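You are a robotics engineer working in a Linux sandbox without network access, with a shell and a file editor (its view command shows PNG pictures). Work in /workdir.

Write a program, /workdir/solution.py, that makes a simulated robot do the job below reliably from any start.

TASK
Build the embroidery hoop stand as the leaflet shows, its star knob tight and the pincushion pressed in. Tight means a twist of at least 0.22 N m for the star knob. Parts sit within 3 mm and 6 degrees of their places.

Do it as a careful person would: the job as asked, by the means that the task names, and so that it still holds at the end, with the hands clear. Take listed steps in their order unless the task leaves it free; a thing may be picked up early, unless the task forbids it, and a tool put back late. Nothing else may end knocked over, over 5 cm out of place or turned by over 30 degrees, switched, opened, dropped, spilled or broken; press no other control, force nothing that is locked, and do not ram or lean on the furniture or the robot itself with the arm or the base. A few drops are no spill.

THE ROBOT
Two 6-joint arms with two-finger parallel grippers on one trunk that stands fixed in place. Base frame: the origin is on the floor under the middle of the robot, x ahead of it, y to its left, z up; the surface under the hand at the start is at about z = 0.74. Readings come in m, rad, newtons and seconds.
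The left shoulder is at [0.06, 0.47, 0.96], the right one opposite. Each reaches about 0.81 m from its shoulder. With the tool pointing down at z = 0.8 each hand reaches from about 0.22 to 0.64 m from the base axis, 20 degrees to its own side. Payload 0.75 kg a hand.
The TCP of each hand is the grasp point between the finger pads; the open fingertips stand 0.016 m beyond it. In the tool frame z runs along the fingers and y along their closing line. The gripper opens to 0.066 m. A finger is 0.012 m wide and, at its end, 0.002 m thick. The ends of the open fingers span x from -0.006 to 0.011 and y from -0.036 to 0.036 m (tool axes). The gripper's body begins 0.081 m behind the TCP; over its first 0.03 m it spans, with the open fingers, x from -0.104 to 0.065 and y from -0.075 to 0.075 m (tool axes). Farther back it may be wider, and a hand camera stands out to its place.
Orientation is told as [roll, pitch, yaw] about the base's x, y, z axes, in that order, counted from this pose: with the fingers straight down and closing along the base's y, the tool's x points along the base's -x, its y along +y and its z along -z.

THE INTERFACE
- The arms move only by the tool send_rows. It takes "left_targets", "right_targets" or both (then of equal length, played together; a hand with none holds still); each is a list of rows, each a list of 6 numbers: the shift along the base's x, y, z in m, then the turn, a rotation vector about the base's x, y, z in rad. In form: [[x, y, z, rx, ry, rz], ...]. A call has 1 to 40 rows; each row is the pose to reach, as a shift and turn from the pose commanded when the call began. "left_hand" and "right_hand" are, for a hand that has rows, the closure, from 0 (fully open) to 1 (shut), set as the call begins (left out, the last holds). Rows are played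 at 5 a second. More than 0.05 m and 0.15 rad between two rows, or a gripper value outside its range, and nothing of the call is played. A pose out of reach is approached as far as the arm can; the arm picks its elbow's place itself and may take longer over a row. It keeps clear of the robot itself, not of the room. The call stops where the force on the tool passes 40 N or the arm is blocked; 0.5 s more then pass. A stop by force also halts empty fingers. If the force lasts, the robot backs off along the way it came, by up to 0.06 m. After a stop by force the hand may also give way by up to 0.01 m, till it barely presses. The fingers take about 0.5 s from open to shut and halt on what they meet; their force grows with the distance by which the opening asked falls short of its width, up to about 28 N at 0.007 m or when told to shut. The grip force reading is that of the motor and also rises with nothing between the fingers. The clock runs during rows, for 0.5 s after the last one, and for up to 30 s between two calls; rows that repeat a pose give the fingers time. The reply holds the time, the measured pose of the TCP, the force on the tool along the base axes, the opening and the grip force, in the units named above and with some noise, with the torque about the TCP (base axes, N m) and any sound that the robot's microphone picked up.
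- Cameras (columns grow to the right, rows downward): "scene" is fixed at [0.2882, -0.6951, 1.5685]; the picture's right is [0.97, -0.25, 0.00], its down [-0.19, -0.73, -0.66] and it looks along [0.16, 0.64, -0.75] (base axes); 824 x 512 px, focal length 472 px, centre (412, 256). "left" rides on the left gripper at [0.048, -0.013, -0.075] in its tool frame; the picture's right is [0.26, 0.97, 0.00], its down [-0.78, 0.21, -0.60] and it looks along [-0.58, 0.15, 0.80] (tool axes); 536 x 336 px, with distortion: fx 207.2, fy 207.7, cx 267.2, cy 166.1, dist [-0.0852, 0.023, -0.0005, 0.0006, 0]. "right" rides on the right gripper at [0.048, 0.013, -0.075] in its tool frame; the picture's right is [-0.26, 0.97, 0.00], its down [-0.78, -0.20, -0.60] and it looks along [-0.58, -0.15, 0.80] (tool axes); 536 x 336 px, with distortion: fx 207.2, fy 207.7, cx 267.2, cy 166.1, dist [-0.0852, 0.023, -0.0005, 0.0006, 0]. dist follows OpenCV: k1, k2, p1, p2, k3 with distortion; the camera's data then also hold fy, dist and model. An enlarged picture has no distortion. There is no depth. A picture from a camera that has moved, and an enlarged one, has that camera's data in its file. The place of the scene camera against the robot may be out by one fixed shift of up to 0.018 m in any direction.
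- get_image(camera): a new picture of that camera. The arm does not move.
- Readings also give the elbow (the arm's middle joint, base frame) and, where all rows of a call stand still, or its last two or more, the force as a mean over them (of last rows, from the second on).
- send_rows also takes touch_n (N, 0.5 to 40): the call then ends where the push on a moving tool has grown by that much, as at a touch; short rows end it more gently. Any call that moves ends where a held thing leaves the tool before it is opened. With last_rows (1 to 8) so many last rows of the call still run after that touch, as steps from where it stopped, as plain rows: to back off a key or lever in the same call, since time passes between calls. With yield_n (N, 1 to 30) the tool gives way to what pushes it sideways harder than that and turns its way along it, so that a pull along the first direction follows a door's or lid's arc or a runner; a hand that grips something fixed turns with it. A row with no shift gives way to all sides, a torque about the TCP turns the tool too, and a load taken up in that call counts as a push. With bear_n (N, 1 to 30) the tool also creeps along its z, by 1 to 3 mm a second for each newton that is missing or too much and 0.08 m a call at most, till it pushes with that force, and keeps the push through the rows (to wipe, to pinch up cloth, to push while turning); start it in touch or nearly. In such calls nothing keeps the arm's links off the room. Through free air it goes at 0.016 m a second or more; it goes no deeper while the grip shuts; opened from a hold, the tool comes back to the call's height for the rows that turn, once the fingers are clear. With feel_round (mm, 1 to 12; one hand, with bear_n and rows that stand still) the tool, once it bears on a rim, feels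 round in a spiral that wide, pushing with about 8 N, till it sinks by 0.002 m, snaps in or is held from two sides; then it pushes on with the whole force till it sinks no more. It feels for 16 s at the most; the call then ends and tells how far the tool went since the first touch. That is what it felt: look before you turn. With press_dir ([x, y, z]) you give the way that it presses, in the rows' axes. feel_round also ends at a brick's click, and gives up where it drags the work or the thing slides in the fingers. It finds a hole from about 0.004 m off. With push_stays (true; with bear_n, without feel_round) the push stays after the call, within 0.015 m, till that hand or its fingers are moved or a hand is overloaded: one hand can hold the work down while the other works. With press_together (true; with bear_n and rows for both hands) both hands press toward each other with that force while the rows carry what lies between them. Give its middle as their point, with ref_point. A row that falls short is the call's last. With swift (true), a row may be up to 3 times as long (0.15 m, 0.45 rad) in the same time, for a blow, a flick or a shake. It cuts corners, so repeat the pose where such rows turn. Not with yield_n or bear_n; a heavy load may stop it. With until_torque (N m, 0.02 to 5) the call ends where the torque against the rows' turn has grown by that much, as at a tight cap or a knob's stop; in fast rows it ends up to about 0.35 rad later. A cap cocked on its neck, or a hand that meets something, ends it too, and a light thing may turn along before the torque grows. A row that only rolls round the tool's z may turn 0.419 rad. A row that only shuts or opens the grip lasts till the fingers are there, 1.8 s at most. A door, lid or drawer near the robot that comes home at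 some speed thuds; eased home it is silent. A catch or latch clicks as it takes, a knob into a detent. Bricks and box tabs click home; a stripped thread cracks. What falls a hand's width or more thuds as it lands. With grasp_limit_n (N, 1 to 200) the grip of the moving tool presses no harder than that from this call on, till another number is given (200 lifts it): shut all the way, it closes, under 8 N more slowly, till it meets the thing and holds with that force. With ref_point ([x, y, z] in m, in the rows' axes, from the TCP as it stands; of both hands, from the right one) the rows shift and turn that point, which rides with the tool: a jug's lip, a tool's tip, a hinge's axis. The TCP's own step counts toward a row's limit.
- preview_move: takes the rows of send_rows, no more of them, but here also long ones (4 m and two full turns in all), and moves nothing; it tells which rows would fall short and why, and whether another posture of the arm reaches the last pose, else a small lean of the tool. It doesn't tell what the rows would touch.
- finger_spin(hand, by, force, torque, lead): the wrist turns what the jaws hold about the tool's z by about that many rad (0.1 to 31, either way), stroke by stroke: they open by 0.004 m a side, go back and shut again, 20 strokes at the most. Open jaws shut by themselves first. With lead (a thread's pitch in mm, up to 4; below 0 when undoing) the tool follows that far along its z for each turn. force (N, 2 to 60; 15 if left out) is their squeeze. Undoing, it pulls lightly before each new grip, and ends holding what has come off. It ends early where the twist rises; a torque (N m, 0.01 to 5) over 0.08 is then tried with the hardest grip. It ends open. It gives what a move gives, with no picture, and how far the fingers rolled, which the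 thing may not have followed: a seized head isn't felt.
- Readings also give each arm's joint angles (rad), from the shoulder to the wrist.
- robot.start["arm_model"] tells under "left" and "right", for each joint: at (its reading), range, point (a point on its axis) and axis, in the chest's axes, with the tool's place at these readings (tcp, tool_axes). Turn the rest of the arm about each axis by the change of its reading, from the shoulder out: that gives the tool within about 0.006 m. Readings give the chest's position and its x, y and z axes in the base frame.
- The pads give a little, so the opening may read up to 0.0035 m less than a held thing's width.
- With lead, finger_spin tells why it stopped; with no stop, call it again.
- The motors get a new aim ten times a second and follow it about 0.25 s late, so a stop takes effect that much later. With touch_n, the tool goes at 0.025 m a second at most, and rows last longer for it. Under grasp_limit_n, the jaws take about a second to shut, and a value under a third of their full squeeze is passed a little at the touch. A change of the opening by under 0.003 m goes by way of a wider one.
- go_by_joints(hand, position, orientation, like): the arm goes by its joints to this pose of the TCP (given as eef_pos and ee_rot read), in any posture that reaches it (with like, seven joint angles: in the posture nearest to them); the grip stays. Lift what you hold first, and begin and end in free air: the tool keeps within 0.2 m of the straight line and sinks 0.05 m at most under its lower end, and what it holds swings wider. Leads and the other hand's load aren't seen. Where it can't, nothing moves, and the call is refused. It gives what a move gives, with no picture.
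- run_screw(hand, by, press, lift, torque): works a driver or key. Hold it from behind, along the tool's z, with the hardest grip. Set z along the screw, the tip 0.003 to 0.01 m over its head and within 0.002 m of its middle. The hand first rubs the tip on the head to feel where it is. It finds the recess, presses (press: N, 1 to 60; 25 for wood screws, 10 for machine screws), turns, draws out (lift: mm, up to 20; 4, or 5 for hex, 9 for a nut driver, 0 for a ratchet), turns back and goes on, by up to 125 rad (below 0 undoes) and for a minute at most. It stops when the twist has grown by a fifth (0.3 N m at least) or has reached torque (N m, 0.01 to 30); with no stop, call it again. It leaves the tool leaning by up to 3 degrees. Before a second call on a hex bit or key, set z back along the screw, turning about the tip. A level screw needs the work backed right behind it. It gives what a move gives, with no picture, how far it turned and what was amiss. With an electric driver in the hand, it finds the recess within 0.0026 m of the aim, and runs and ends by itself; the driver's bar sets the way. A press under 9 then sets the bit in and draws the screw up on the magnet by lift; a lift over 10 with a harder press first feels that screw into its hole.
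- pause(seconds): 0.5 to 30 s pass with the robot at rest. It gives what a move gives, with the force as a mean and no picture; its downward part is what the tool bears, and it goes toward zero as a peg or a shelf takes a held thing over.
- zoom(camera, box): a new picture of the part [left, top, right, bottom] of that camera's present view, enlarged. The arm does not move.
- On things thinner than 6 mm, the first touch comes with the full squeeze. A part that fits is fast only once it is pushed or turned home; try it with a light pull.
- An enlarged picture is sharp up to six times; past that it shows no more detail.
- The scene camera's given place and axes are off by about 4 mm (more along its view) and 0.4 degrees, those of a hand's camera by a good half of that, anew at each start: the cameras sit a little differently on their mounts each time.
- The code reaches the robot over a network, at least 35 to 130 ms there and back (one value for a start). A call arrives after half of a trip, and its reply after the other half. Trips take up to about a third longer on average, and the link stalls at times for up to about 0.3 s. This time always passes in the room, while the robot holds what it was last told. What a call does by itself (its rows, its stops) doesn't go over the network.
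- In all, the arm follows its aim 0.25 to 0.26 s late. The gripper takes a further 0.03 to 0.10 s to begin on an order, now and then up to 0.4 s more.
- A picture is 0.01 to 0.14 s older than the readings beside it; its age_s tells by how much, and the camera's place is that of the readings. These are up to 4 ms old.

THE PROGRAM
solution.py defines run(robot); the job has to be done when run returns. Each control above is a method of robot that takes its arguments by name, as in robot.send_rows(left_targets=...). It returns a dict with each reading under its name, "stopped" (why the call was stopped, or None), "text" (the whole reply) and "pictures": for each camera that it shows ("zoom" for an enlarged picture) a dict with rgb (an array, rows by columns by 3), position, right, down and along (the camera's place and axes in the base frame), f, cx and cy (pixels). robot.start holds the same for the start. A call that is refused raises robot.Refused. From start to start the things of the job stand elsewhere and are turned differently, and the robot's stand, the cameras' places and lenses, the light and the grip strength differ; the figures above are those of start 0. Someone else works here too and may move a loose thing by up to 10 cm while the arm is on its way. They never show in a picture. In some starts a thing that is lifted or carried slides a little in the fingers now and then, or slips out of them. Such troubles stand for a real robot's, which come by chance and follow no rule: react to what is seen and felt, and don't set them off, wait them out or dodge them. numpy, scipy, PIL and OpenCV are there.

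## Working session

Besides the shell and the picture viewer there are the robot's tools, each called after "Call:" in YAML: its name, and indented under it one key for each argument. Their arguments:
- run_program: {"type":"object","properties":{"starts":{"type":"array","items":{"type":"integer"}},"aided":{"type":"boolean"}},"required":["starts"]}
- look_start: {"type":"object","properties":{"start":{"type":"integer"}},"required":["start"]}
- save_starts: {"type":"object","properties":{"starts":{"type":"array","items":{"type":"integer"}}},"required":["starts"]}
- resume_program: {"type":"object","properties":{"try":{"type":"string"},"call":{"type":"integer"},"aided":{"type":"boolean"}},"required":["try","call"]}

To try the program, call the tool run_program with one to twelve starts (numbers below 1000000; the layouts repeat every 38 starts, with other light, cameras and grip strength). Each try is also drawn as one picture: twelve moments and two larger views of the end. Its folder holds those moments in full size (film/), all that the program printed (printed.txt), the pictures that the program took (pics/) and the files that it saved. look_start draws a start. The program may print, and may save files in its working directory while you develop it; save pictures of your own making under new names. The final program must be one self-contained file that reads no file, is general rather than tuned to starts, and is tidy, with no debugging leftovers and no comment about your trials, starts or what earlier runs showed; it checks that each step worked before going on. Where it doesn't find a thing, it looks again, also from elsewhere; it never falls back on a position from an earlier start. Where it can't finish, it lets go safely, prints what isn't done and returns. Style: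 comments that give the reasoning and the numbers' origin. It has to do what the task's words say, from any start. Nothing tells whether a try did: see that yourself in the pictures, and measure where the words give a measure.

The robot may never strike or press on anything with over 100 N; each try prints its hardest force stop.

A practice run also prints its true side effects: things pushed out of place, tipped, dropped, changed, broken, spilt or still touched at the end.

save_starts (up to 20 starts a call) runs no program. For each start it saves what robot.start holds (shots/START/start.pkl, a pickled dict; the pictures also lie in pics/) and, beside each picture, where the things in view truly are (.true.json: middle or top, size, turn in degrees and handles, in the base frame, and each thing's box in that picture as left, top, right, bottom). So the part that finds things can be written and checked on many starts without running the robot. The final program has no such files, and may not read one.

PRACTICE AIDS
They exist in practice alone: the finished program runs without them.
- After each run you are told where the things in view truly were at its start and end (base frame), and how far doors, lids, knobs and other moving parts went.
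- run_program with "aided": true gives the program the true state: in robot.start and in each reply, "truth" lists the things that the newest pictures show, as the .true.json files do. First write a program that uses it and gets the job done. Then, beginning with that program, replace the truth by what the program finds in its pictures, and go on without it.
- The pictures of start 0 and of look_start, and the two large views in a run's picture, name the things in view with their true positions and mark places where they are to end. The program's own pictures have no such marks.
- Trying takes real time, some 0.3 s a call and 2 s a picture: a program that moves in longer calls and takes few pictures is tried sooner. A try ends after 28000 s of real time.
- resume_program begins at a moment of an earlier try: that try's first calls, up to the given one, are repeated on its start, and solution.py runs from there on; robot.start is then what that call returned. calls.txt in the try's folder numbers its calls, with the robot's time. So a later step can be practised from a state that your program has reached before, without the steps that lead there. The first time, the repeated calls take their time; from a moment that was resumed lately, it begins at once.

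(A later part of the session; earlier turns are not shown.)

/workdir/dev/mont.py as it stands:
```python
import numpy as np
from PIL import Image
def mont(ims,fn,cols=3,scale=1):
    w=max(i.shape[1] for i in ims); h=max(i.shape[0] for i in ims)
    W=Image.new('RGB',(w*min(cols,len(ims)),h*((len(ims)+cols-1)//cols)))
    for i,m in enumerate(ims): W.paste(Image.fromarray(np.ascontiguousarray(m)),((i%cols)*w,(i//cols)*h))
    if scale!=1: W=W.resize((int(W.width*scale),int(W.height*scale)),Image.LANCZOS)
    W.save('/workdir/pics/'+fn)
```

```bash
cd /workdir; cat src/k_job.py; cat dev/e9.py dev/devlib.py dev/build.sh dev/common.py
```

```text
# ---------------------------------------------------------------- the job

STEPS = ["spool", "pincushion", "pincushion pressed", "column", "dark arm", "pale arm", "washer", "knob",
         "knob tight", "legs", "inner hoop", "outer hoop"]  # in the leaflet's order
PUSHES = (12, 20, 28, 34)
TORQUES = (0.42, 0.42, 0.42)


class LegTops(Seat):
    """The inner hoop's seat, which goes by how the four legs stand."""

    def __init__(self, base, legs):
        super().__init__(base, 0, [10])
        self.legs = legs

    @property
    def T(self):
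        tops = np.array([carry(leg.T, EZ * 92 * MM) for leg in self.legs])
        spokes = (tops - tops.mean(0)) @ [1, 1j, 0]
        return upright(tops.mean(0) - EZ * 10 * MM, np.angle((spokes ** 4).sum()) / 4)


class Builder(Handler):
    """The steps of the leaflet."""

    def __init__(self, robot):
        super().__init__(robot)
        self.undone, self.seats = list(STEPS), {}
        self.base = self.berth = None

    def seated(self, part, seat):
        """Well within the 3 mm and 6 degrees that are asked for."""
        offset = self.offset(part, seat)
        return length(offset[:3]) < 2.2 * MM and length(offset[3:]) < 4.5 * DEG

    def fit(self, part, seat):
        """Get one part onto its seat, whatever happens on the way."""
        trouble = None
        for attempt in range(9):
            if part.parent not in self.hands and self.seated(part, seat):
                part.attach(seat.parent)
                return
            try:
                if part.parent in self.hands and not isinstance(trouble, Moved):
                    self.carry_out(part, self.plan_aside(part, ()))  # for a fresh grip
                if part.parent not in self.hands:
                    part.attach(None)
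                    self.fetch_base()
                if part.parent is not seat.parent:
                    move = self.plan(part, seat, REGRIP_COST * (1 + attempt))
                    if move.cost > 12 and part.name.endswith("arm") and self.options(part)[0].min() > 4:
                        self.shove(part)
                    else:
                        self.carry_out(part, move)
                trouble = None
            except Trouble as error:
                trouble = error
                self.recover(part, trouble)
        raise Lost(f"the {part.name} did not go on")

    def secure(self, part, action, efforts):
        """Make a part fast on its seat, with one effort after another until it is."""
        for effort in efforts:
            try:
                self.fetch_base()
                if action(part, self.seats[part.name], effort):
                    return
            except Trouble as trouble:
                self.recover(self.base, trouble)
        raise Lost(f"the {part.name} did not come fast")

    def press_in(self, cushion, seat, force):
        """Press the pincushion down, then pull by 7 mm: if it is fast, the base comes along."""
        move = self.plan_hold(cushion)
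        hand = move.hand
        #D log('== press', force, move.cost, hand.name, 'tilt %.0f' % (tilt_of(move.grip.hold @ pose(DOWN)) / DEG), 'call', self.robot.calls, 't', self.robot.t)
        self.pinch(cushion, move)
        home, resting = hand.T, hand.q
        self.spot(hand, self.joint_points(cushion, seat, 0))
        hand.push(force)
        cushion.parent, cushion.local = hand, inverse(home) @ cushion.T
        try:
            hand.line(shifted(home, 7 * MM * EZ), 3 * MM)
            #D log('     pulled', (hand.T - home)[:3, 3] / MM, hand.reply[hand.name + '_wrist_force'])
            gap = self.watch(cushion, seat, wide=True, play=spread(1.5, 1, 0.7, 2))[2]
        finally:
            #D log('     base', tilt_of(self.base.T) / DEG, (self.base.T[2, 3] - TABLE_Z) / MM)
            cushion.parent, cushion.local = self.base, seat.local
            self.settle(self.base)
            hand.drive([hand.q, resting])
        self.let_go(hand, cushion)
        return gap < 2 * MM

    def tighten(self, knob, seat, torque):
        """Screw the knob down stroke by stroke, then nip it up."""
        move = self.plan_spin(knob)
        hand = move.hand
        #D log('== tighten', torque, move.cost, hand.name, 'call', self.robot.calls, 't', self.robot.t)
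        self.retire(self.other(hand))
        self.pinch(knob, move)
        snug, lead = False, 0
        for _ in range(40):
            if hand.q[5] > STROKE - 0.1:
                hand.drive([hand.q])
                hand.set_jaws(SPINNING.width + 14 * MM)
                hand.drive(np.linspace(hand.q, hand.q - (STROKE + hand.q[5]) * ROLL, 4)[1:])
                hand.set_jaws(0)
                lead = 0
            before = hand.q[5]
            if snug:
                hand.twist(lead + 0.02, 0.05)
                lead += before + 0.02 - hand.q[5]
            else:
                snug = hand.twist(STROKE - before, 0.14, until_torque=0.15)
            #D log('     twist', snug, 'q6 %.0f -> %.0f lead %.0f' % (before / MM, hand.q[5] / MM, lead / MM), 'tq %.0f' % (hand.torque() * 100), 'F', hand.reply[hand.name + '_wrist_force'], (hand.T - move.pick)[:3, 3] / MM, 'w %.1f' % (hand.width / MM), hand.reply['stopped'], 't', self.robot.t)
            #D if not snug and _ > 9: break
            if snug and abs(hand.torque()) > torque:
                break
        tight = abs(hand.torque()) > torque
        hand.drive([hand.q])
        self.let_go(hand, knob)
        home = Seat(self.base, (*POST, 80))
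        knob.local = home.local
        self.spot(hand, self.joint_points(knob, home, 0))
        return self.watch(knob, home, wide=True, play=lying(3, 3))[2] < 1.5 * MM and tight

    def drag(self, base, goal):
        """Slide the base to the goal, by its post or by the highest part on that."""
        handle = [base] + [part for name in ("column", "dark arm", "pale arm") for part in self.all(name) if part.parent]
        move = self.plan_hold(handle[-1], goal @ inverse(base.T))
        #D log('== drag', move.cost, move.hand.name, 'tilt %.0f' % (tilt_of(move.grip.hold @ pose(DOWN)) / DEG))
        if move.cost == np.inf:
            raise Lost("no hand reaches the base")
        hand = move.hand
        self.pinch(handle[-1], move)
        held, lag = inverse(hand.T) @ base.T, np.zeros(3)
        for _ in range(4):  # its friction holds the soft arm back by a centimetre
            hand.line(shifted(goal @ inverse(held), lag), 6 * MM)
            base.local = hand.T @ held
            self.settle(base)
            short = (goal - base.T)[:3, 3]
            #D log('   dragged', twist_between(goal, base.T) / spread(1, 1), hand.reply[hand.name + '_wrist_force'])
            if length(short) < 4 * MM:
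                break
            lag += 0.7 * short
        self.let_go(hand, base)
        self.glance(hand, base)

    def fetch_base(self):
        """Bring the base within reach, unless it still stands where that was last seen to."""
        base = self.base
        for _ in range(8):
            if self.berth is not None and length(base.points - self.berth).max() < 12 * MM:
                return
            path, crowded = self.plan_slide(base, "knob tight" in self.undone)
            crowded = [hand.held for hand in self.hands if hand.held] + crowded
            self.berth = base.points
            part = crowded[0] if crowded else base
            try:
                if part.name in ("spool", "pincushion") and self.plan(part, self.seats[part.name], np.inf).cost < 6:
                    self.fit(part, self.seats[part.name])
                elif crowded:
                    move = self.plan_aside(part, path)
                    if move.cost > 8 and part.name.endswith("arm"):
                        self.shove(part)
                    else:
                        self.carry_out(part, move)
                elif length(path[-1].points - base.points).max() > 4 * MM:
                    self.drag(base, path[-1].T)
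            except Trouble as trouble:
                self.recover(part, trouble)
            self.berth = None if crowded else path[-1].points

    def fit_legs(self):
        """The holes farthest from the hand that brings the legs come first, so that no leg stands in its way."""
        legs = self.all("leg")
        holes = [Seat(arm, (x, 0, 3), [TENONS["leg"]])
                 for arm in self.all("dark arm") + self.all("pale arm") for x in (LEG_CIRCLE, -LEG_CIRCLE)]
        shoulder = min((hand.shoulder for hand in self.hands), key=lambda at: length(at - legs[0].centre))
        for hole in sorted(holes, key=lambda hole: -length(hole.T[:3, 3] - shoulder)):
            legs.sort(key=lambda leg: -self.options(leg)[0].min())
            self.fit(legs.pop(), hole)

    def do(self, step):
        if step == "pincushion pressed":
            self.secure(self.all("pincushion")[0], self.press_in, PUSHES)
        elif step == "knob tight":
            self.secure(self.all("knob")[0], self.tighten, TORQUES)
        elif step == "legs":
            self.fit_legs()
        elif step == "outer hoop":  # its clamp goes to the base's long side by the pincushion
            inner = self.all("inner hoop")[0]
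            self.fit(self.all(step)[0], Seat(inner, (0, 0, 3), [14], yaw_of(self.base.T) - yaw_of(inner.T), short=9))
        else:
            self.fit(self.all(step)[0], self.seats[step])

    def build(self):
        base = self.base = self.all("base")[0]
        self.seats = {
            "spool": Seat(base, (*PIN, 24), [30]),
            "pincushion": Seat(base, (*SOCKET, 14.7), [9.3]),
            "column": Seat(base, (*POST, 24), [67, 49]),
            "dark arm": Seat(base, (*POST, 60), [31, 13]),
            "pale arm": Seat(self.all("dark arm")[0], 0, [24, 14, 7], np.pi / 2),
            "washer": Seat(base, (*POST, 74), [17.2]),
            "knob": Seat(base, (*POST, 86.8), [4.4]),  # where its thread meets the stud's
            "inner hoop": LegTops(base, self.all("leg")),
        }
        for step in STEPS:
            self.do(step)
            self.undone.remove(step)

    def stand_down(self):
        """Put down what is still held, and take the hands away."""
        for hand in self.hands:
            with contextlib.suppress(Trouble, Lost, self.robot.Refused):
                if hand.held and hand.holds():
                    self.carry_out(hand.held, self.plan_aside(hand.held, ()))
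            with contextlib.suppress(Trouble, self.robot.Refused):
                hand.held = None
                hand.set_jaws(hand.width + 14 * MM)
                self.retire(hand)


def run(robot):
    builder = Builder(robot)
    try:
        builder.take_stock()
        builder.build()
        print("The stand is built.")
    except (Trouble, Lost, robot.Refused) as error:
        print(f"Giving up, as {error}. Not done: {', '.join(builder.undone)}.")
    finally:
        builder.stand_down()


class Dev(Builder):
    def do(s,step):
        s.robot.limit=min(s.robot.t+(400 if step in('legs','spool','knob tight') else 220),LIMIT)
        try: super().do(step)
        except Exception as e:
            log('FAILED',step,repr(e) if isinstance(e,(Lost,Trouble)) else traceback.format_exc()[-700:])
            if s.robot.t>LIMIT or step in('column','dark arm','pale arm','legs','inner hoop'): raise Lost('skip')
            s.stand_down()
LIMIT=1200
def run(robot):
    global TORQUES
    if int(robot.start['left_eef_pos'][0]*1e4)%4==0: TORQUES=(.9,.42)
    c=Dev(Spy(robot)); log(time.strftime('%T'))
    try:
        c.take_stock(); c.build()
    except (Lost,Trouble) as e: log('GAVE UP',repr(e))
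    except Exception: log(traceback.format_exc()[-700:])
    c.robot.limit=1e9; c.stand_down()
    log('END',c.robot.t,'calls',c.robot.calls,'pics',c.robot.n,'cpu %.0f'%time.process_time(),time.strftime('%T'))
import pickle, time, traceback
np.set_printoptions(precision=2, suppress=True, linewidth=200)
LOG=open('log.txt','a')
def log(*a): print(*a,file=LOG,flush=True)
NSHOW=[0]
def show(fit,views,label):
    ims=[]
    for view in views:
        m=(255*(view.rgb/255.)**.7).astype('uint8')
        for t in fit.traces:
            if t.view is not view: continue
            P,gap,cr=t.match(0.6); uv=view.project(P)[0]; k=max(1,int(1/max(np.median(t.share)*1.5,.1)))
            for (u,v),c in list(zip(uv,cr))[::k]: cv2.circle(m,(int((u-.5)*16),int((v-.5)*16)),10,(0,255,0) if c>.4 else (0,120,255),-1,cv2.LINE_AA,4)
        if view.camera.T[2,1]>0: m=m[::-1,::-1]
        ims.append(cv2.resize(m,(536,332)))
    if len(ims)>2: ims+=[0*ims[0]]*(len(ims)%2); m=np.vstack([np.hstack(ims[i:i+2]) for i in range(0,len(ims),2)])
    else: m=np.hstack(ims)
    NSHOW[0]+=1; cv2.imwrite('v%03d.jpg'%NSHOW[0],m[...,::-1],[cv2.IMWRITE_JPEG_QUALITY,92]); print('v%d'%NSHOW[0],end='',file=LOG)
KIND={'hoop stand base':'base','round column':'column','dark cross arm':'dark arm','pale cross arm':'pale arm','thick washer':'washer','rose cotton spool':'spool','lugged inner hoop':'inner hoop','dark outer hoop':'outer hoop','hoop leg':'leg','star knob':'knob','pincushion':'pincushion','hoop parts board':'board','leg parts board':'board'}
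def true_body(t):
    T=upright([t['centre'][0],t['centre'][1],t['foot_top_z'][0]],t['yaw']*DEG)
    if t['name']=='dark outer hoop': T=T@upright([0,-5.5*MM,0],np.pi)
    return Body(KIND[t['name']],SHAPES[KIND[t['name']]],T)
def dump(*a):
    with open('dump.pkl','ab') as f: pickle.dump(a,f)
def told(r): return ' | '.join(l for l in r['text'].splitlines() if not l.startswith(('left_','right_','chest','time_s')))
TRUTH={}
class Spy:
    def __init__(s,r): s.r=r; s.n=0; s.calls=0; s.t=0; s.limit=1e9
    def __getattr__(s,k):
        if k not in ('send_rows','go_by_joints','finger_spin','pause','get_image'): return getattr(s.r,k)
        def f(**a):
            if s.t>s.limit: s.limit+=60; raise Lost('out of dev time')
            s.calls+=1; r=getattr(s.r,k)(**a); s.t=r.get('time_s',s.t); return r
        return f
    def zoom(s,**k):
        r=s.r.zoom(**k); s.n+=1; s.calls+=1; tr=[t for t in r.get('truth') or [] if t['name'] in KIND]
        for t in tr: TRUTH[t['name'],round(t['centre'][1]/.03) if t['name']=='hoop leg' else 0]=t
        return r
def tell(c,what,hand,seat): log('     '+what,(c.offset(hand.held,seat)/spread(1,1))[:3],'F',hand.reply[hand.name+'_wrist_force'],'w %.1f'%(hand.width/MM),'t',hand.reply['time_s'])
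Cell.tell=tell
def report(c,views):
    log('brink',c.brink*1000,'views',len(views),'missing',c.missing(),'t',c.hands[1].reply['time_s'],time.strftime('%T'))
    if not TRUTH: return log('; '.join('%s %.2f %s %.0f'%(b.name,b.merit,(b.centre/MM).round(),tilt_of(b.T)/DEG) for b in c.things))
    near=lambda b,m: min([t for t in TRUTH.values() if KIND[t['name']]==b.name],key=lambda t:length((b.centre-m-t['centre'])[:2]))
    m=(c.things[0].centre-near(c.things[0],0)['centre'])*[1,1,0]
    A=np.array([b.centre for b in c.things]); B=np.array([near(b,m)['centre'] for b in c.things]); a,b=A@[1,1j,0],B@[1,1j,0]
    rot=(b[0]-b[1])/(a[0]-a[1]); e=(a-a[:2].mean())*rot/abs(rot)-(b-b[:2].mean()); E=np.c_[e.real,e.imag,(A-B)[:,2]*[x.name!='board' for x in c.things]]
    log('STOCK','; '.join('%s %.2f'%(b.name,b.merit)+' %s tilt %.0f/%d'%((e/MM).round(),tilt_of(b.T)/DEG,near(b,m)['tilt']) for b,e in zip(c.things,E) if b.merit<SURE or length(e)>3*MM or abs(tilt_of(b.T)/DEG-near(b,m)['tilt'])>2))
#!/bin/sh
# usage: build.sh [dev tail file]; lines marked "#D " are live in dev builds and dropped from the final one
cd /workdir
if [ -n "$1" ]; then cat src/*.py | sed 's/#D //' > solution.py; cat dev/devlib.py dev/$1 >> solution.py; else cat src/*.py | grep -v '#D ' > solution.py; fi
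python -m py_compile solution.py && rm -rf __pycache__; date +%T
import pickle,sys,time,inspect,glob,os
for f in sorted(glob.glob('/workdir/src/*.py')): exec(compile(open(f).read().replace('#D ',''),f,'exec'))
from mont import mont; from draw import draw
np.set_printoptions(precision=2,suppress=True,linewidth=200)
KIND={'hoop stand base':'base','round column':'column','dark cross arm':'dark arm','pale cross arm':'pale arm','thick washer':'washer','rose cotton spool':'spool','lugged inner hoop':'inner hoop','dark outer hoop':'outer hoop','hoop leg':'leg','star knob':'knob','pincushion':'pincushion','hoop parts board':'board','leg parts board':'board'}
def true_body(t):
    T=upright([t['centre'][0],t['centre'][1],t['foot_top_z'][0]],t['yaw']*DEG)
    if t['name']=='dark outer hoop': T=T@upright([0,-5.5*MM,0],np.pi)
    return Body(KIND[t['name']],SHAPES[KIND[t['name']]],T)
def log(*a):
    if '-v' in sys.argv: print(*a)
def show(*a): pass
def dump(*a): pass
def told(r): return ''
def report(*a): pass
Cell.tell=report
def dumps(run):
    out=[]
    with open(f'/workdir/runs/{run}/dump.pkl','rb') as f:
        while True:
            try: out.append(pickle.load(f))
            except EOFError: return out
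```

```bash
cd /workdir; cat dev/l.py dev/dry.py dev/dry.sh; python dev/l.py 020_start4 . | cut -c1-190 | head -120
```

```text
import sys,re
def f(m):
    v=float(m.group(0)); s=('%.1f'%v).replace('-0.0','0').rstrip('0').rstrip('.') if abs(v)>=.05 else '0'
    return s.replace('0.','.',1) if abs(v)<1 and s.lstrip('-').startswith('0.') else s
pat=sys.argv[2] if len(sys.argv)>2 else None
for l in open(f'/workdir/runs/{sys.argv[1]}/log.txt'):
    if (re.search(pat,l) if pat else not re.search(r'guess |orient |^mount|glance |spot |approach lean|at grip|gripped|hover|^ +[~^]|^  File|^    (self|c\.|raise)',l)):
        l=re.sub(r' from \[.*?\] to \[.*?\]| drift \[[^]]*\] \[[^]]*\]$|np.float64|array|right joints allow.*|left joints allow.*','',l.rstrip())
        if not pat: l=re.sub(r'((?:lower [-\d.]+|at grip|of [\d.]+) \[ *\S+ +\S+ +\S+)[^]]*\]',r'\1]',l); l=re.sub(r' t [\d.]+$','',l)
        print(re.sub(r'\[ ','[',re.sub(r' \]',']',re.sub(' +',' ',re.sub(r'-?\d+\.\d*(e[-+]\d+)?',f,l)))).replace(',','')[:260])
"""Kinematic dry run of the job on the true layouts (no physics, no pictures)."""
from top import *
import __main__, common
def bodies(s):
    out=[]
    tr=[t for t in truth(s) if t['name'] in KIND]
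    for t in tr: out.append(true_body(t)); out[-1].t=t; out[-1].merit=1
    if s==16: out.append(Body('board',SHAPES['board'],upright((.49,-.30,TABLE_Z),-np.pi/2))); out[-1].t=dict(tilt=0)
    boards=[b for b in out if b.name=='board']
    for b in out:
        if b.t['tilt']>3:
            best=None; bd=min(boards,key=lambda x:length(x.centre-b.centre)); P=b.shape.points
            for a in np.arange(0,360,3)*DEG:
                R=turn(heading(a)*b.t['tilt']*DEG)@b.T[:3,:3]; Q=P@R.T
                at=np.array(b.t['centre'])-R@b.shape.centre; at[2]=TABLE_Z-Q[:,2].min()
                d=bd.distance(Q+at).min()
                if best is None or d>best[0]: best=d,pose(R,at)
            b.local=best[1]
    return out
class Dry:
    class Refused(Exception): pass
    def __init__(s,start):
        s.start=pickle.load(open(f'/workdir/shots/{start}/start.pkl','rb')); s.r=dict(s.start,stopped=None,text='twist'); s.calls=s.pics=s.t=0
    def T(s,h): return pose(Rotation.from_euler('xyz',s.r[h+'_ee_rot']).as_matrix()@DOWN,s.r[h+'_eef_pos'])
    def send_rows(s,**k):
        s.r=dict(s.r); s.calls+=1
        for h in ('left','right'):
            if h+'_targets' in k:
                rows=np.array(k[h+'_targets']); T=nudged(s.T(h),rows[-1]); s.r['time_s']+=.2*len(rows)+.6
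                s.r[h+'_eef_pos']=T[:3,3]; s.r[h+'_ee_rot']=Rotation.from_matrix(T[:3,:3]@DOWN).as_euler('xyz')
                q=s.hands[h=='right'].joints(T); g=1 if h=='right' else -1; s.r[h+'_joint angles']=[g*q[0],q[1]-.1955,0,q[2]+.1955,g*q[3],q[4],g*q[5]]
                if h+'_hand' in k: s.r[h+'_gripper_width']=OPEN*(1-k[h+'_hand']) if k[h+'_hand']<1 else s.width
        return s.r
    def go_by_joints(s,**k): return s.r
    finger_spin=pause=go_by_joints
Hand.aim=lambda s,q,way=0: s.tool(q)
class B(Builder):
    def glance(s,h,p): s.robot.pics+=1
    def watch(s,p,seat,wide=False,**k): s.robot.pics+=2; return s.offset(p,seat)
    def pinch(s,p,m): s.robot.width=m.grip.width; T=super().pinch(p,m); s.robot.width=0; return T
    def find_again(s,b): b.local=upright((*b.centre[:2],TABLE_Z),yaw_of(b.T)); s.story.append('SHOVE')
    def insert(s,h,seat): super().insert(h,seat); h.held.local=inverse(h.T)@nearest_alike(h.held,seat.T,h.held.T)
    def press_in(s,*a): super().press_in(*a); return True
    def tighten(s,*a): s.story.append('spin %.1f'%s.plan_spin(a[0]).cost); super().tighten(*a); return True
    def carry_out(s,p,m):
        if m.hand: s.story.append('%s%s %s%.0f/%.0f'%(p.name[:6],'' if m.seat.parent and s.all('base')[0] in m.seat.chain() else '*',m.hand.name[0].upper(),tilt_of(m.grip.hold@pose(DOWN))/DEG,m.cost))
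        return super().carry_out(p,m)
    def plan_slide(s,b,f):
        r=super().plan_slide(b,f); P=carry(r[0][-1].T,np.r_[POST,0]*MM); s.story.append('slide %s %s'%(twist_between(b.T,r[0][-1].T)[[0,1,5]],np.array([length((P-h.shoulder)[:2]) for h in s.hands]))); return r
if __name__=='__main__':
  for st in [int(a) for a in sys.argv[1:] if a!='-v']:
    r=Dry(st); r.width=0; c=B(r); r.hands=c.hands; c.story=[]; c.things=bodies(st); c.fence(); c.mark_leg_board(); t=time.time()
    c.brink=np.array([min(min(b.points[:,0].min() for b in c.things)-.003,np.mean([b.centre[0] for b in c.all('board')])-.19),0])
    try: c.build()
    except Lost as e: c.story.append('LOST '+str(e))
    print(st,'t=%.0f calls %d pics %d cpu %.0f:'%(r.r['time_s'],r.calls,r.pics,time.time()-t),', '.join(c.story),flush=True)
cd /workdir/dev; export OMP_NUM_THREADS=1; (python dry.py 0 1 2 3 4 5 6 7 8 9 > /tmp/a 2>&1 &  python dry.py 10 11 12 13 14 15 16 17 18 19 > /tmp/b 2>&1; wait); cat /tmp/a /tmp/b | sed -E 's/, [a-z ]+ [LR][0-9]+\/[012]\b//g; s/calls [0-9]+ pics [0-9]+//'
21:08:51
 guess board .3 .8 294 paint .6 [482 -355.6 750.1] tilt 1
 guess board .2 .8 332 paint .5 [475.9 193.3 747.9] tilt 0
 guess board .2 .5 189 paint .6 [433.4 -372 735.8] tilt 1
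 guess board .2 .5 241 paint .5 [510.6 160.6 731.9] tilt 1
 guess board .2 .8 332 paint .5 [475.9 193.3 747.9] tilt 0
 guess board .2 .5 240 paint .5 [510.6 160.6 731.9] tilt 1
 guess board .1 .6 282 paint .5 [511.4 207.9 717.3] tilt 2
 guess board .1 .5 208 paint .5 [432.4 190.2 742.5] tilt 1
 guess board .1 .3 119 paint .6 [404.1 164.2 746.5] tilt 0
 guess base .1 .8 532 paint .6 [505.4 -74.5 787.5] tilt 0
 guess base .1 .2 110 paint .5 [462.1 -105.1 784.6] tilt 0
 guess base .1 .4 302 paint .5 [575.3 -82.3 786] tilt 0
 guess base .1 .5 309 paint .6 [499.6 -75.9 784.3] tilt 1
 guess base 0 .8 532 paint .6 [505.4 -74.5 787.5] tilt 0
 guess base 0 .8 532 paint .6 [505.4 -74.5 787.5] tilt 0
mount [-1.6 1.4 .3 .1 0 -.1] [.8 273.1]
 orient left .8 77 [-10.8 -12.7 2.4 1.2 .6 -.8] [18.9 21.3 21.7 2.6 3.9 2.9]
 orient left .7 99 [-7.1 -11.2 -22.7 4.6 -.6 -.2] [7.9 5.1 4 1.4 1.4 .5]
 orient left .7 95 [1.4 -2.6 .1 .1 .2 -.1] [7.8 7.3 5.3 1.4 1 1.1]
 orient left .7 54 [.3 -1.9 1.1 -.1 .3 -.1] [6.2 7.6 6.4 1.2 .8 1]
 orient left .7 101 [-2.9 -1.2 2.1 .1 -.1 0] [3.8 3.7 3.6 .8 .9 .5]
 orient left .7 123 [1.2 1.6 -1.5 -.1 -.5 0] [2 2.3 2.9 .5 .5 .4]
 orient left .7 113 [-1.6 -6.5 -2.6 .1 -.1 -.1] [2.7 3.5 1.9 .7 .6 .4]
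 orient left .7 106 [-.8 -.5 -1.1 0 -.1 -.1] [1.9 1.6 1.8 .4 .4 .4]
 orient left .7 99 [-4.5 -5.3 -12.4 2.3 -.2 0] [2.5 2 1.7 .4 .5 .4]
 orient left .6 95 [.7 -.9 0 0 -.1 .1] [1.6 1.9 1.6 .4 .5 .4]
calibrated left {0: 7}
mount [3.7 -1.7 -2.7 0 0 .1] [.8 278]
 orient right .8 104 [-13.5 -7.9 -3.4 -1.1 -1.9 -1.8] [18.9 21.3 21.6 2.6 3.9 2.9]
 orient right .8 173 [-6 -1.2 1.1 1.2 -.5 0] [7.7 5.1 3.9 1.5 1.4 .5]
 orient right .7 103 [-.3 1.1 -2.4 -.1 -.3 -.1] [4.6 6.1 4.6 .8 .7 .7]
 orient right .7 106 [-1 2.1 .3 -.2 -.3 .1] [1.8 2.2 2 .5 .5 .4]
 orient right .7 136 [.1 -.4 3 .4 -.4 0] [2.4 3 2.8 .7 .8 .4]
 orient right .6 157 [-1.8 -2.8 -1.9 .3 -.4 .3] [1.6 1.9 1.4 .5 .4 .4]
 orient right .7 157 [.6 -2.5 .3 .2 .2 .2] [1.9 2.7 1.7 .6 .5 .4]
 orient right .7 118 [1.3 1.2 -.6 0 .3 .1] [1.7 1.5 1.5 .4 .4 .4]
 orient right .7 107 [-.4 1.8 -1.1 -.4 -.1 0] [1.4 1.6 1.4 .4 .4 .4]
 orient right .6 157 [-1.7 -2.6 -1.4 .2 -.3 .3] [1.6 1.8 1.3 .4 .4 .4]
 orient right .7 119 [1.4 1.5 -.5 0 .2 0] [1.6 1.4 1.5 .4 .4 .4]
calibrated right {0: 8}
 guess outer hoop .3 .8 691 paint .5 [540.6 -360.1 762.9] tilt 0
 guess outer hoop .2 .8 692 paint .5 [540.6 -360.1 762.9] tilt 0
 guess outer hoop .2 .8 690 paint .5 [540.6 -360.1 762.9] tilt 0
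 guess outer hoop 0 .8 691 paint .5 [540.6 -360.1 762.9] tilt 0
 guess inner hoop .2 .7 1397 paint .5 [544 280.2 764.6] tilt 0
 guess inner hoop .2 .7 1397 paint .5 [544 280.2 764.6] tilt 0
 guess inner hoop .1 .7 1399 paint .5 [544 280.2 764.6] tilt 0
 guess inner hoop 0 .7 1397 paint .6 [544 280.2 764.6] tilt 0
 guess pincushion .3 .5 130 paint .6 [537 -356.7 770.9] tilt 128
 guess pincushion .2 .5 153 paint .6 [537.2 -357.5 772.2] tilt 143
 guess pincushion .1 .5 136 paint .5 [537.1 -355.8 769.1] tilt 156
 guess pincushion 0 .8 125 paint .8 [537 -355.2 768.3] tilt 1
 guess pincushion 0 .6 102 paint .7 [537.3 -358.1 770.1] tilt 48
 guess pincushion 0 .6 99 paint .8 [537.6 -358.1 769.8] tilt 44
 guess pincushion 0 .8 129 paint .8 [537 -355.5 768.1] tilt 1
 guess spool .1 .7 173 paint .4 [321 -221.5 761.6] tilt 1
 guess spool 0 .7 174 paint .4 [321 -221.5 761.5] tilt 1
 guess dark arm .2 .8 440 paint .4 [411.4 192.4 762.8] tilt 3
 guess dark arm .1 .4 188 paint .3 [412.7 162 761.6] tilt 0
 guess dark arm .1 .4 156 paint .3 [410.8 218.4 761.8] tilt 0
 guess dark arm 0 .7 496 paint .4 [411.6 192.6 763.1] tilt 1
 guess knob .2 .6 125 paint .7 [365.1 -285.5 772.9] tilt 176
 guess knob .2 .6 125 paint .7 [365.6 -285 772.9] tilt 175
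 guess knob .2 .8 121 paint .7 [364.5 -285.1 766] tilt 1
 guess knob .1 .6 123 paint .7 [365.1 -285.5 772.7] tilt 174
 guess knob .1 .8 122 paint .7 [364.9 -285 766] tilt 1
 guess knob .1 .8 121 paint .7 [365.1 -285.4 766] tilt 1
 guess knob 0 .8 121 paint .7 [364.9 -285 766] tilt 1
 guess knob 0 .8 122 paint .7 [365.1 -285.4 766] tilt 1
 guess knob 0 .8 122 paint .7 [364.5 -285.5 766] tilt 1
 guess column .1 .8 150 paint .3 [399.9 -530.5 757.8] tilt 0
 guess column .1 .1 11 paint .5 [374.6 552 762.9] tilt 58
 guess column .1 .1 11 paint .5 [312.3 549.8 762.9] tilt 34
 guess column 0 .8 150 paint .3 [399.9 -530.5 757.8] tilt 0
 guess leg .1 .3 67 paint 0 [370.7 149.6 772.4] tilt 86
 guess leg .1 .3 56 paint .3 [338 164.2 758.7] tilt 93
 guess leg .1 .7 106 paint .5 [421.9 -384.9 791.3] tilt 0
 guess leg 0 .1 22 paint .4 [356.6 157.3 799.6] tilt 2
 guess leg 0 .7 124 paint .4 [421.9 -264.9 791.9] tilt 0
 guess leg 0 .7 105 paint .5 [421.9 -324.9 791.5] tilt 0
 guess leg 0 .7 103 paint .5 [421.9 -384.9 791] tilt 0
 guess leg 0 .7 77 paint .5 [421.7 -445.1 790.4] tilt 1
 guess leg 0 .2 34 paint .2 [538.5 228.6 791] tilt 2
 guess leg .1 .3 68 paint 0 [371 150.2 772.4] tilt 84
 guess leg .1 .4 82 paint .6 [358.5 155.9 767.4] tilt 86
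 guess leg .1 .5 84 paint .5 [422 -384.5 802.3] tilt 2
 guess leg 0 .1 22 paint .4 [356.4 159.7 802.8] tilt 0
 guess leg 0 .7 101 paint .5 [421.9 -324.9 791.5] tilt 0
 guess leg 0 .7 101 paint .5 [421.9 -384.9 791] tilt 0
 guess leg 0 .7 76 paint .5 [421.7 -445.1 790.4] tilt 1
 guess leg 0 .2 34 paint .2 [538.5 228.6 791] tilt 2
 guess leg .1 .3 68 paint 0 [370.9 150.1 772.7] tilt 85
 guess leg .1 .7 101 paint .5 [421.9 -384.9 791] tilt 0
 guess leg .1 .4 78 paint .5 [341.9 163.1 766.6] tilt 85
 guess leg 0 .1 25 paint .1 [368.7 151.6 801.9] tilt 5
 guess leg 0 .7 101 paint .5 [421.9 -384.9 791] tilt 0
 guess leg 0 .7 75 paint .5 [421.7 -445.1 790.4] tilt 1
 guess leg 0 .2 34 paint .2 [538.5 228.6 791] tilt 2
 guess leg .1 .4 82 paint .6 [358.4 155.7 767.2] tilt 85
 guess leg .1 .4 87 paint .5 [341.8 162.4 766.8] tilt 91
 guess leg .1 .3 66 paint 0 [370.8 149.8 772.8] tilt 90
 guess leg 0 .1 25 paint 0 [368.5 151.3 802] tilt 5
 guess leg 0 .7 72 paint .5 [421.8 -445.1 790.4] tilt 0
 guess leg 0 .2 34 paint .2 [538.5 228.6 791] tilt 2
 guess pale arm .2 .7 309 paint .6 [333.9 122.6 763.2] tilt 4
 guess pale arm .1 .7 307 paint .6 [333.8 122.6 763.1] tilt 2
 guess pale arm .1 .5 225 paint .5 [338.1 131.6 763.4] tilt 5
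 guess pale arm 0 .7 305 paint .6 [333.7 122.6 763.1] tilt 2
 guess washer .3 .8 88 paint .6 [557.2 -206.3 742.4] tilt 0
 guess washer 0 .8 89 paint .6 [557.1 -206.3 742.4] tilt 1
brink [282 0] views 21 missing [] t 71.5 21:15:12
STOCK dark arm .8 [0 0 0] tilt 2/0
slide [-.1 0 0 0 0 0] cost 6 reach [.7 .6] []
== drag 1.3 right tilt 30
v1 glance base [84 137.8] drift [0 .7 1.4 .2 .1 0] moved [0 -1.2 -.1 0 0 -.5]
 approach lean .2 after 0
 at grip [-.2 .6 1.6 .6 -.2 -.2] open 34 room 20
 approach lean .3 after 0
 at grip [-.1 -.2 1 .1 -.1 .1] open 34 room 20Traceback (most recent call last):
  File "/workdir/dev/l.py", line 10, in <module>
    print(re.sub(r'\[ ','[',re.sub(r' \]',']',re.sub(' +',' ',re.sub(r'-?\d+\.\d*(e[-+]\d+)?',f,l)))).replace(',','')[:260])
    ~~~~~^^^^^^^^^^^^^^^^^^^^^^^^^^^^^^^^^^^^^^^^^^^^^^^^^^^^^^^^^^^^^^^^^^^^^^^^^^^^^^^^^^^^^^^^^^^^^^^^^^^^^^^^^^^^^^^^^^^
BrokenPipeError: [Errno 32] Broken pipe
```

```bash
cd /workdir; python dev/l.py 020_start4 . 2>/dev/null | sed -n '121,400p' | grep -v 'approach lean\|spot ' | cut -c1-150 | head -150
```

```text
 gripped 11.4 of 12 [-.3 .1 1 .3 0 0] t 118.9
 dragged [4.7 -4.4 0 0 0 -.8] [1.3 -2 0]
 dragged [2.5 -4.4 0 0 0 -1.2] [.5 -3.9 0]
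 dragged [2.4 -2.3 0 0 0 -1.2] [1.4 -2.2 -.4]
v2 glance base [81.5 95.4] drift [-.5 .7 1.6 .1 .2 0] moved [.7 .1 0 0 0 .1]
== carry spool cost 0 right tilt 0 gates call 57 t 133.5
v3 glance spool [75.8 115.1] drift [-.7 -.1 -.1 -.5 -.4 0] moved [.8 .1 0 .1 .1 -3.4]
 at grip [.1 .1 -.1 -.2 .1 -.1] open 48 room 17.5
 gripped 25.2 of 25.5 [.5 .4 .1 -.1 .1 -.1] t 148.1
v4 watch WIDE off [-1.2 -.9 79.9 .3 -.1 0] sup [.7 .7 .8 .8] slid .6
 hover [-1 -.5 34.9] F [-.3 .4 -1.4] w 25.2 t 173.9
v5 watch off [-1.3 -.8 34 .2 0 0] sup [.6 .7 .8 .8] slid .2
 peck 30 [-.2 -.4 25.5] F [1.5 2.2 -2.3] w 25.2 t 177.6
v6 watch off [-.7 -.8 25.9 0 -.1 0] sup [.7 .7 .8 .9] slid .3
 sink 0 [-.4 -.6 17.4] F [-1.7 -2.4 -1.4] w 25.2 t 180.5
 sink 0 [-.8 -.7 9.7] F [-2 -3.3 -3.4] w 25.2 t 183
 sink 0 [-.6 -.6 .9] F [-2.2 -1.1 -1.7] w 25.2 t 185
v7 watch off [-.7 -.8 .2 -.3 .2 0] sup [.6 .6 .7 .8] slid .4
== carry pincushion cost .3 right tilt 0 gates call 83 t 188.5
v8 glance pincushion [75.5 65.2] drift [-.1 .1 -1.6 .2 -.1 0] moved [.1 -.2 .1 0 0 .4]
 at grip [.6 -.4 .4 -.1 .2 -.2] open 62 room 5.5
 gripped 38.3 of 39.5 [1.1 -.7 .7 -.2 .1 -.1] t 206.9
v9 watch WIDE off [-1.5 1.7 91.8 2.7 -1.5 0] sup [.7 .7 .7 .7] slid .5
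 hover [2.4 2.2 17.5] F [.5 .8 .4] w 38.3 t 223.5
v10 watch off [.9 .1 17.1 -2.7 1.5 0] sup [.6 .7 .7 .7] slid .7
 sink 14.3 [1.1 .2 14] F [.6 1.1 -.8] w 38.3 t 226.2
 peck 9.3 [.1 -.8 5.9] F [-2.9 -4.8 -.5] w 38.3 t 230.8
v11 watch off [-.5 -1 6.2 -1.1 .5 0] sup [.5 .8 .7 .7] slid .1
 sink 0 [-.8 -.5 1.5] F [-2 -3.3 1.6] w 38.3 t 234.3
v12 watch off [-.8 -.3 1.5 -.9 .3 0] sup [.6 .8 .7 .9] slid .1
== press 12 .1 right tilt 0 call 108 t 238.1
v13 glance pincushion [76.4 173.4] drift [-.2 .1 1.3 0 -.3 0] moved [.3 -.2 -.1 0 .1 .1]
 at grip [.9 1.9 3 .3 -.1 -.2] open 62 room 7.6
 at grip [.7 .1 .9 -.4 .2 .2] open 62 room 7.6
 gripped 38.5 of 39.5 [.7 .9 .9 -.3 .1 .2] t 257.8
 push 12 [1.7 2.7 10.5] None [341.9 -44.1 787.8]
 pulled [-.6 -1 2.5] [4.7 5.3 -5.3]
v14 watch WIDE off [.4 -1 -.2 -3 -.6 0] sup [.6 .8 .7 .8] slid 1.3
 base 1.4 1.2
== carry column cost .2 right tilt 10 gates call 125 t 282.9
v15 glance column [71.7 88.9] drift [-1.2 -.2 .3 .3 0 0] moved [.8 .3 0 -.1 0 .8]
 at grip [.4 -.4 -.1 .3 .2 .3] open 66 room 15.5
 gripped 40.9 of 41.6 [.3 -.3 .2 .3 .3 .3] t 298.2
v16 watch WIDE off [-1.5 2.9 82.2 .4 .6 0] sup [.8 .8 .7 .8] slid .7
 hover [-.8 .6 72.5] F [-1.6 -1.7 -.9] w 40.2 t 314.4
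v17 watch off [-.8 0 72.9 0 -.1 0] sup [.8 .7 .7 .7] slid .4
 peck 67 [-1 -1.2 60] F [6.7 7.5 -1.2] w 40.2 t 318
v18 watch off [-1.1 -.8 59.5 -.6 .3 0] sup [.8 .7 .8 .7] slid .3
 sink 54 [-1.7 -.4 53.7] F [4.1 4.4 0] w 40.2 t 320.9
 peck 49 [-.4 -.8 45.6] F [-1.3 .5 .8] w 40.2 t 323.7
v19 watch off [-.5 -.8 46 -.5 .1 0] sup [.8 .7 .8 .7] slid .1
 sink 0 [-.3 -.7 38.1] F [-4.7 -5.2 -2.3] w 40.2 t 327.1
 sink 0 [.1 -1.3 30.9] F [-3 -2.3 -.6] w 40.2 t 329.1
 sink 0 [.1 -.8 22.3] F [-6 -6.1 -.9] w 40.2 t 331.1
 sink 0 [.2 -.9 17.1] F [-4.9 -5.5 -1.2] w 40.2 t 333.1
 sink 0 [.2 -.7 11.5] F [-6.9 -7 -.3] w 40.2 t 335.1
 sink wriggle [-.2 -1 8.6] F [-.9 .1 -1.9] w 40.2 t 339.7
 sink 0 [-.1 -.6 1.4] F [.8 2 -.5] w 40.2 t 341.6
v20 watch off [-.4 -.4 .3 0 0 0] sup [.8 .7 .8 .7] slid .1
== carry dark arm cost 4.1 left tilt 50 gates call 157 t 345.8
v21 glance dark arm [78.3 108.2] drift [1.7 .6 .3 -.1 -.7 .1] moved [-.5 -.4 -.1 .5 1.4 -.1]
 at grip [1.1 -.1 .1 .2 .3 0] open 54 room 1.1
 gripped 30.5 of 32 [1.9 0 .2 .3 0 -.2] t 363.9
v22 watch WIDE off [-.9 .8 42.8 -.4 3.6 -.3] sup [.8 .8 .7 .7] slid .8
 hover [-3.2 -1.1 36.3] F [-1.5 1.8 1] w 30.5 t 388.9
v23 watch off [-3.9 -1.4 36.2 -.3 .3 -.3] sup [.8 .8 .7 .7] slid .4
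 peck 31 [-1 1.9 23.6] F [3.5 -7.6 -1.2] w 30.5 t 394.5
v24 watch off [-1.2 2.4 23.3 .2 .8 .2] sup [.8 .8 .7 .7] slid .2
 sink 18 [-1.5 2.4 19.5] F [-4 12 1.3] w 30.5 t 397.3
 peck 13 [-.8 1.2 8.4] F [-2.6 12.6 .9] w 30.5 t 400.5
v25 watch off [-.6 .4 7.9 -.6 .6 .1] sup [.8 .8 .7 .7] slid .4
 sink 0 [-.5 -.1 1.8] F [-.5 1.4 -.6] w 30.5 t 403.4
v26 watch off [-.4 .4 .1 -.6 .1 .2] sup [.8 .8 .7 .7] slid .2
== carry pale arm cost 1.5 right tilt 30 gates call 187 t 407.5
v27 glance pale arm [80.7 110] drift [-.4 -.3 2.4 -.2 0 0] moved [.4 .5 -.1 .1 0 -.1]
 at grip [-.2 .2 1.5 .2 .2 -.2] open 54 room 1.4
 at grip [.5 .2 .5 .1 -.2 .2] open 54 room 1.4
 gripped 30.8 of 32 [.4 -.2 .5 0 -.2 .2] t 430
v28 watch WIDE off [1.2 -4.3 45.3 -.9 0 -.2] sup [.8 .7 .7 .8] slid .5
 hover [-1.6 -1.6 28] F [-.8 -.9 -1.1] w 30.8 t 444
v29 watch off [-1.5 -2.5 27.7 -.4 .2 .3] sup [.8 .8 .7 .7] slid .4
 peck 24 [-2 -1.2 18.2] F [-2.9 -3 -1.1] w 30.8 t 447.7
v30 watch off [-.6 -1.8 17.9 -.3 .6 .2] sup [.8 .8 .7 .7] slid .7
 peck 14 [-1.1 -1.1 9.5] F [-.5 .6 -.4] w 30.8 t 452.2
v31 watch off [-2.6 -.4 9.8 -.2 1 -2.5] sup [.8 .8 .7 .6] slid .9
 peck 7 [-.3 .3 7.1] F [-6 -2.9 2.1] w 30.8 t 458
 wriggle [-.5 .2 6.7] F [-5.7 -4 2.5] w 30.8 t 462.6
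v32 watch off [0 .5 6.9 1.1 .1 .7] sup [.7 .8 .7 .7] slid .6
 peck 7 [-.5 .2 6.6] F [-6.1 -4.1 1.4] w 30.8 t 469.8
 wriggle [.1 2.6 6.4] F [2.9 3.5 1] w 30.8 t 474.4
v33 watch off [-.6 2.7 7 .7 .4 2.7] sup [.7 .8 .7 .7] slid .4
 peck 7 [-.4 -.7 2.9] F [-.3 .3 -.1] w 30.8 t 482.3
v34 watch off [.1 -.1 3 .2 .1 -.1] sup [.7 .8 .7 .6] slid .5
 sink 0 [0 -.1 1.3] F [-.5 .5 -.9] w 30.8 t 485.4
v35 watch off [.1 -.1 -.1 .4 .5 0] sup [.7 .8 .7 .7] slid .1
== carry washer cost 1 right tilt 10 gates call 230 t 488.8
v36 glance washer [79.3 71.6] drift [-.5 -.1 -.7 .1 0 0] moved [.8 .1 0 0 0 .5]
 at grip [.5 -.7 1.4 -.2 .1 -.2] open 49 room .7
 gripped 25.6 of 27.2 [.4 -.6 2.8 -.3 .2 -.1] t 507.9
v37 watch WIDE off [-1.5 0 31 2.1 -.5 0] sup [.7 .8 .8 .7] slid .3
 hover [.9 -.1 23.2] F [6.9 6.8 -.3] w 25.6 t 534.4
v38 watch off [1 .1 23.2 -.4 .1 0] sup [.7 .7 .8 .7] slid .7
 peck 17.2 [-.1 -.2 13.4] F [-1.2 -1.2 -.6] w 25.6 t 540
v39 watch off [-.2 -.3 13.5 -.3 -.1 0] sup [.7 .8 .8 .7] slid .2
 sink 0 [-.2 -.3 8.1] F [-4 -3.5 -.9] w 25.6 t 543
 sink 0 [-.3 -.5 1.4] F [-3.3 -2.8 -1.6] w 25.6 t 545
v40 watch off [-.2 -.1 .4 .7 .2 0] sup [.7 .7 .8 .8] slid .2
== carry knob cost .2 right tilt 10 gates call 257 t 548.1
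v41 glance knob [77.9 87.3] drift [-1.5 .4 .4 0 -.4 0] moved [1.2 -.4 0 0 .1 .4]
 at grip [.5 .6 -.6 .2 -.2 0] open 59 room 7.2
 gripped 36.8 of 37 [.1 1.2 -.2 .4 -.1 .3] t 562.8
v42 watch WIDE off [-.5 -2.7 17.1 -1.2 -.4 0] sup [.5 .7 .8 .8] slid .8
 hover [-.7 .2 9.8] F [2.4 1.9 -.6] w 36.8 t 578.8
v43 watch off [-.8 0 9.2 -.1 -.1 0] sup [.5 .7 .8 .6] slid .4
 peck 4.4 [-.6 -1.1 .4] F [.3 .2 -.3] w 36.8 t 582.8
v44 watch off [.2 0 .4 -2 0 0] sup [.5 .7 .8 .6] slid 1.4
v45 watch off [.3 -.1 .4 -2.1 -.1 0] sup [.5 .7 .8 .5] slid .1
== tighten .4 .2 right call 278 t 587.4
v46 glance knob [74.5 307.8] drift [.4 -.1 .7 .2 -.1 0] moved [-.6 .1 0 -.1 0 .1]
 at grip [.4 .2 2.8 0 .4 -.2] open 59 room 16.4
 at grip [.8 .1 .7 0 .3 .1] open 59 room 16.4
 gripped 36 of 37 [1.2 0 .5 0 .2 .1] t 614.1
 twist True q6 -2693 -> -1353 lead 0 tq -15 F [1.4 1.9 1.1] [-.5 -.6 0] w 36 stopped in row 12 (right hand): the torque grew by the amount asked; the 
 twist True q6 -1353 -> -1342 lead 9 tq 8 F [-7.3 -6.7 7.2] [-.5 -.7 .1] w 36 None t 620.2
 twist True q6 -1342 -> -1320 lead 7 tq 13 F [-4.4 -3.9 7.6] [-.5 -.7 .2] w 36 None t 621.4
 twist True q6 -1320 -> -1299 lead 5 tq 10 F [-4.1 -3.2 6.8] [-.6 -.8 .2] w 36 None t 622.5
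 twist True q6 -1299 -> -1279 lead 6 tq 12 F [-7.7 -7.5 7.4] [-.5 -.7 .1] w 36 None t 623.7
 twist True q6 -1279 -> -1258 lead 5 tq 11 F [-8.1 -7.9 8.9] [-.5 -.7 .1] w 35.8 None t 625.7
 twist True q6 -1258 -> -1241 lead 8 tq 10 F [-5.3 -4.6 7.1] [-.5 -.7 .1] w 35.8 None t 626.8
 twist True q6 -1241 -> -1220 lead 7 tq 15 F [-8.1 -8 7.6] [-.5 -.6 .1] w 35.8 None t 628
 twist True q6 -1220 -> -1199 lead 5 tq 14 F [-8.5 -7.8 7.1] [-.5 -.6 0] w 35.8 None t 629.2
 twist True q6 -1199 -> -1177 lead 4 tq 15 F [3.2 2.8 10.2] [-.6 -.5 -.1] w 35.8 None t 630.4
 twist True q6 -1177 -> -1164 lead 11 tq 15 F [-7.2 -7 7.8] [-.6 -.5 0] w 35.8 None t 631.5
 twist True q6 -1164 -> -1141 lead 8 tq 13 F [.2 -.1 10.3] [-.6 -.6 -.1] w 35.8 None t 632.7
 twist True q6 -1141 -> -1121 lead 8 tq 12 F [7.9 6.6 12.8] [-.7 -.6 -.2] w 35.8 None t 633.9
 twist True q6 -1121 -> -1098 lead 5 tq 15 F [-3.5 -3 8.4] [-.8 -.6 -.1] w 35.8 None t 635.1
 twist True q6 -1098 -> -1082 lead 9 tq 11 F [3.9 2.8 11.5] [-.7 -.6 -.1] w 35.8 None t 636.2
 twist True q6 -1082 -> -1065 lead 12 tq 14 F [-6.9 -6.9 6.7] [-.7 -.6 -.2] w 35.8 None t 637.4
 twist True q6 -1065 -> -1036 lead 3 tq 11 F [5.4 5 11.4] [-.8 -.7 -.2] w 35.8 None t 638.6
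 twist True q6 -1036 -> -1024 lead 11 tq 13 F [-7.5 -7.3 7.4] [-.8 -.6 -.2] w 35.8 None t 639.8
 twist True q6 -1024 -> -1001 lead 8 tq 10 F [3.6 3.3 10.5] [-.8 -.7 -.2] w 35.8 None t 641
 twist True q6 -1001 -> -981 lead 8 tq 13 F [-7.4 -6.4 7.3] [-.8 -.6 -.2] w 35.8 None t 642.1
 twist True q6 -981 -> -960 lead 7 tq 14 F [-2.3 -1.9 8.7] [-.8 -.7 -.2] w 35.8 None t 643.3
 twist True q6 -960 -> -939 lead 6 tq 13 F [-8.5 -7.9 7.5] [-.8 -.6 -.2] w 35.8 None t 644.5
 twist True q6 -939 -> -916 lead 3 tq 13 F [3.9 4.1 10.8] [-.9 -.5 -.3] w 35.8 None t 645.7
 twist True q6 -916 -> -904 lead 11 tq 14 F [-7.6 -6.7 7.4] [-.9 -.5 -.2] w 35.8 None t 646.9
 twist True q6 -904 -> -881 lead 8 tq 14 F [-7.9 -7.2 7.4] [-.9 -.5 -.2] w 35.8 None t 648
 twist True q6 -881 -> -859 lead 6 tq 9 F [4.5 3.7 10.8] [-1 -.6 -.3] w 35.8 None t 649.3
 twist True q6 -859 -> -839 lead 6 tq 13 F [-8.2 -7.7 8.1] [-.9 -.5 -.2] w 35.8 None t 650.5
 twist True q6 -839 -> -819 lead 5 tq 11 F [-7.9 -7.7 7.2] [-.9 -.5 -.2] w 35.8 None t 651.6
```

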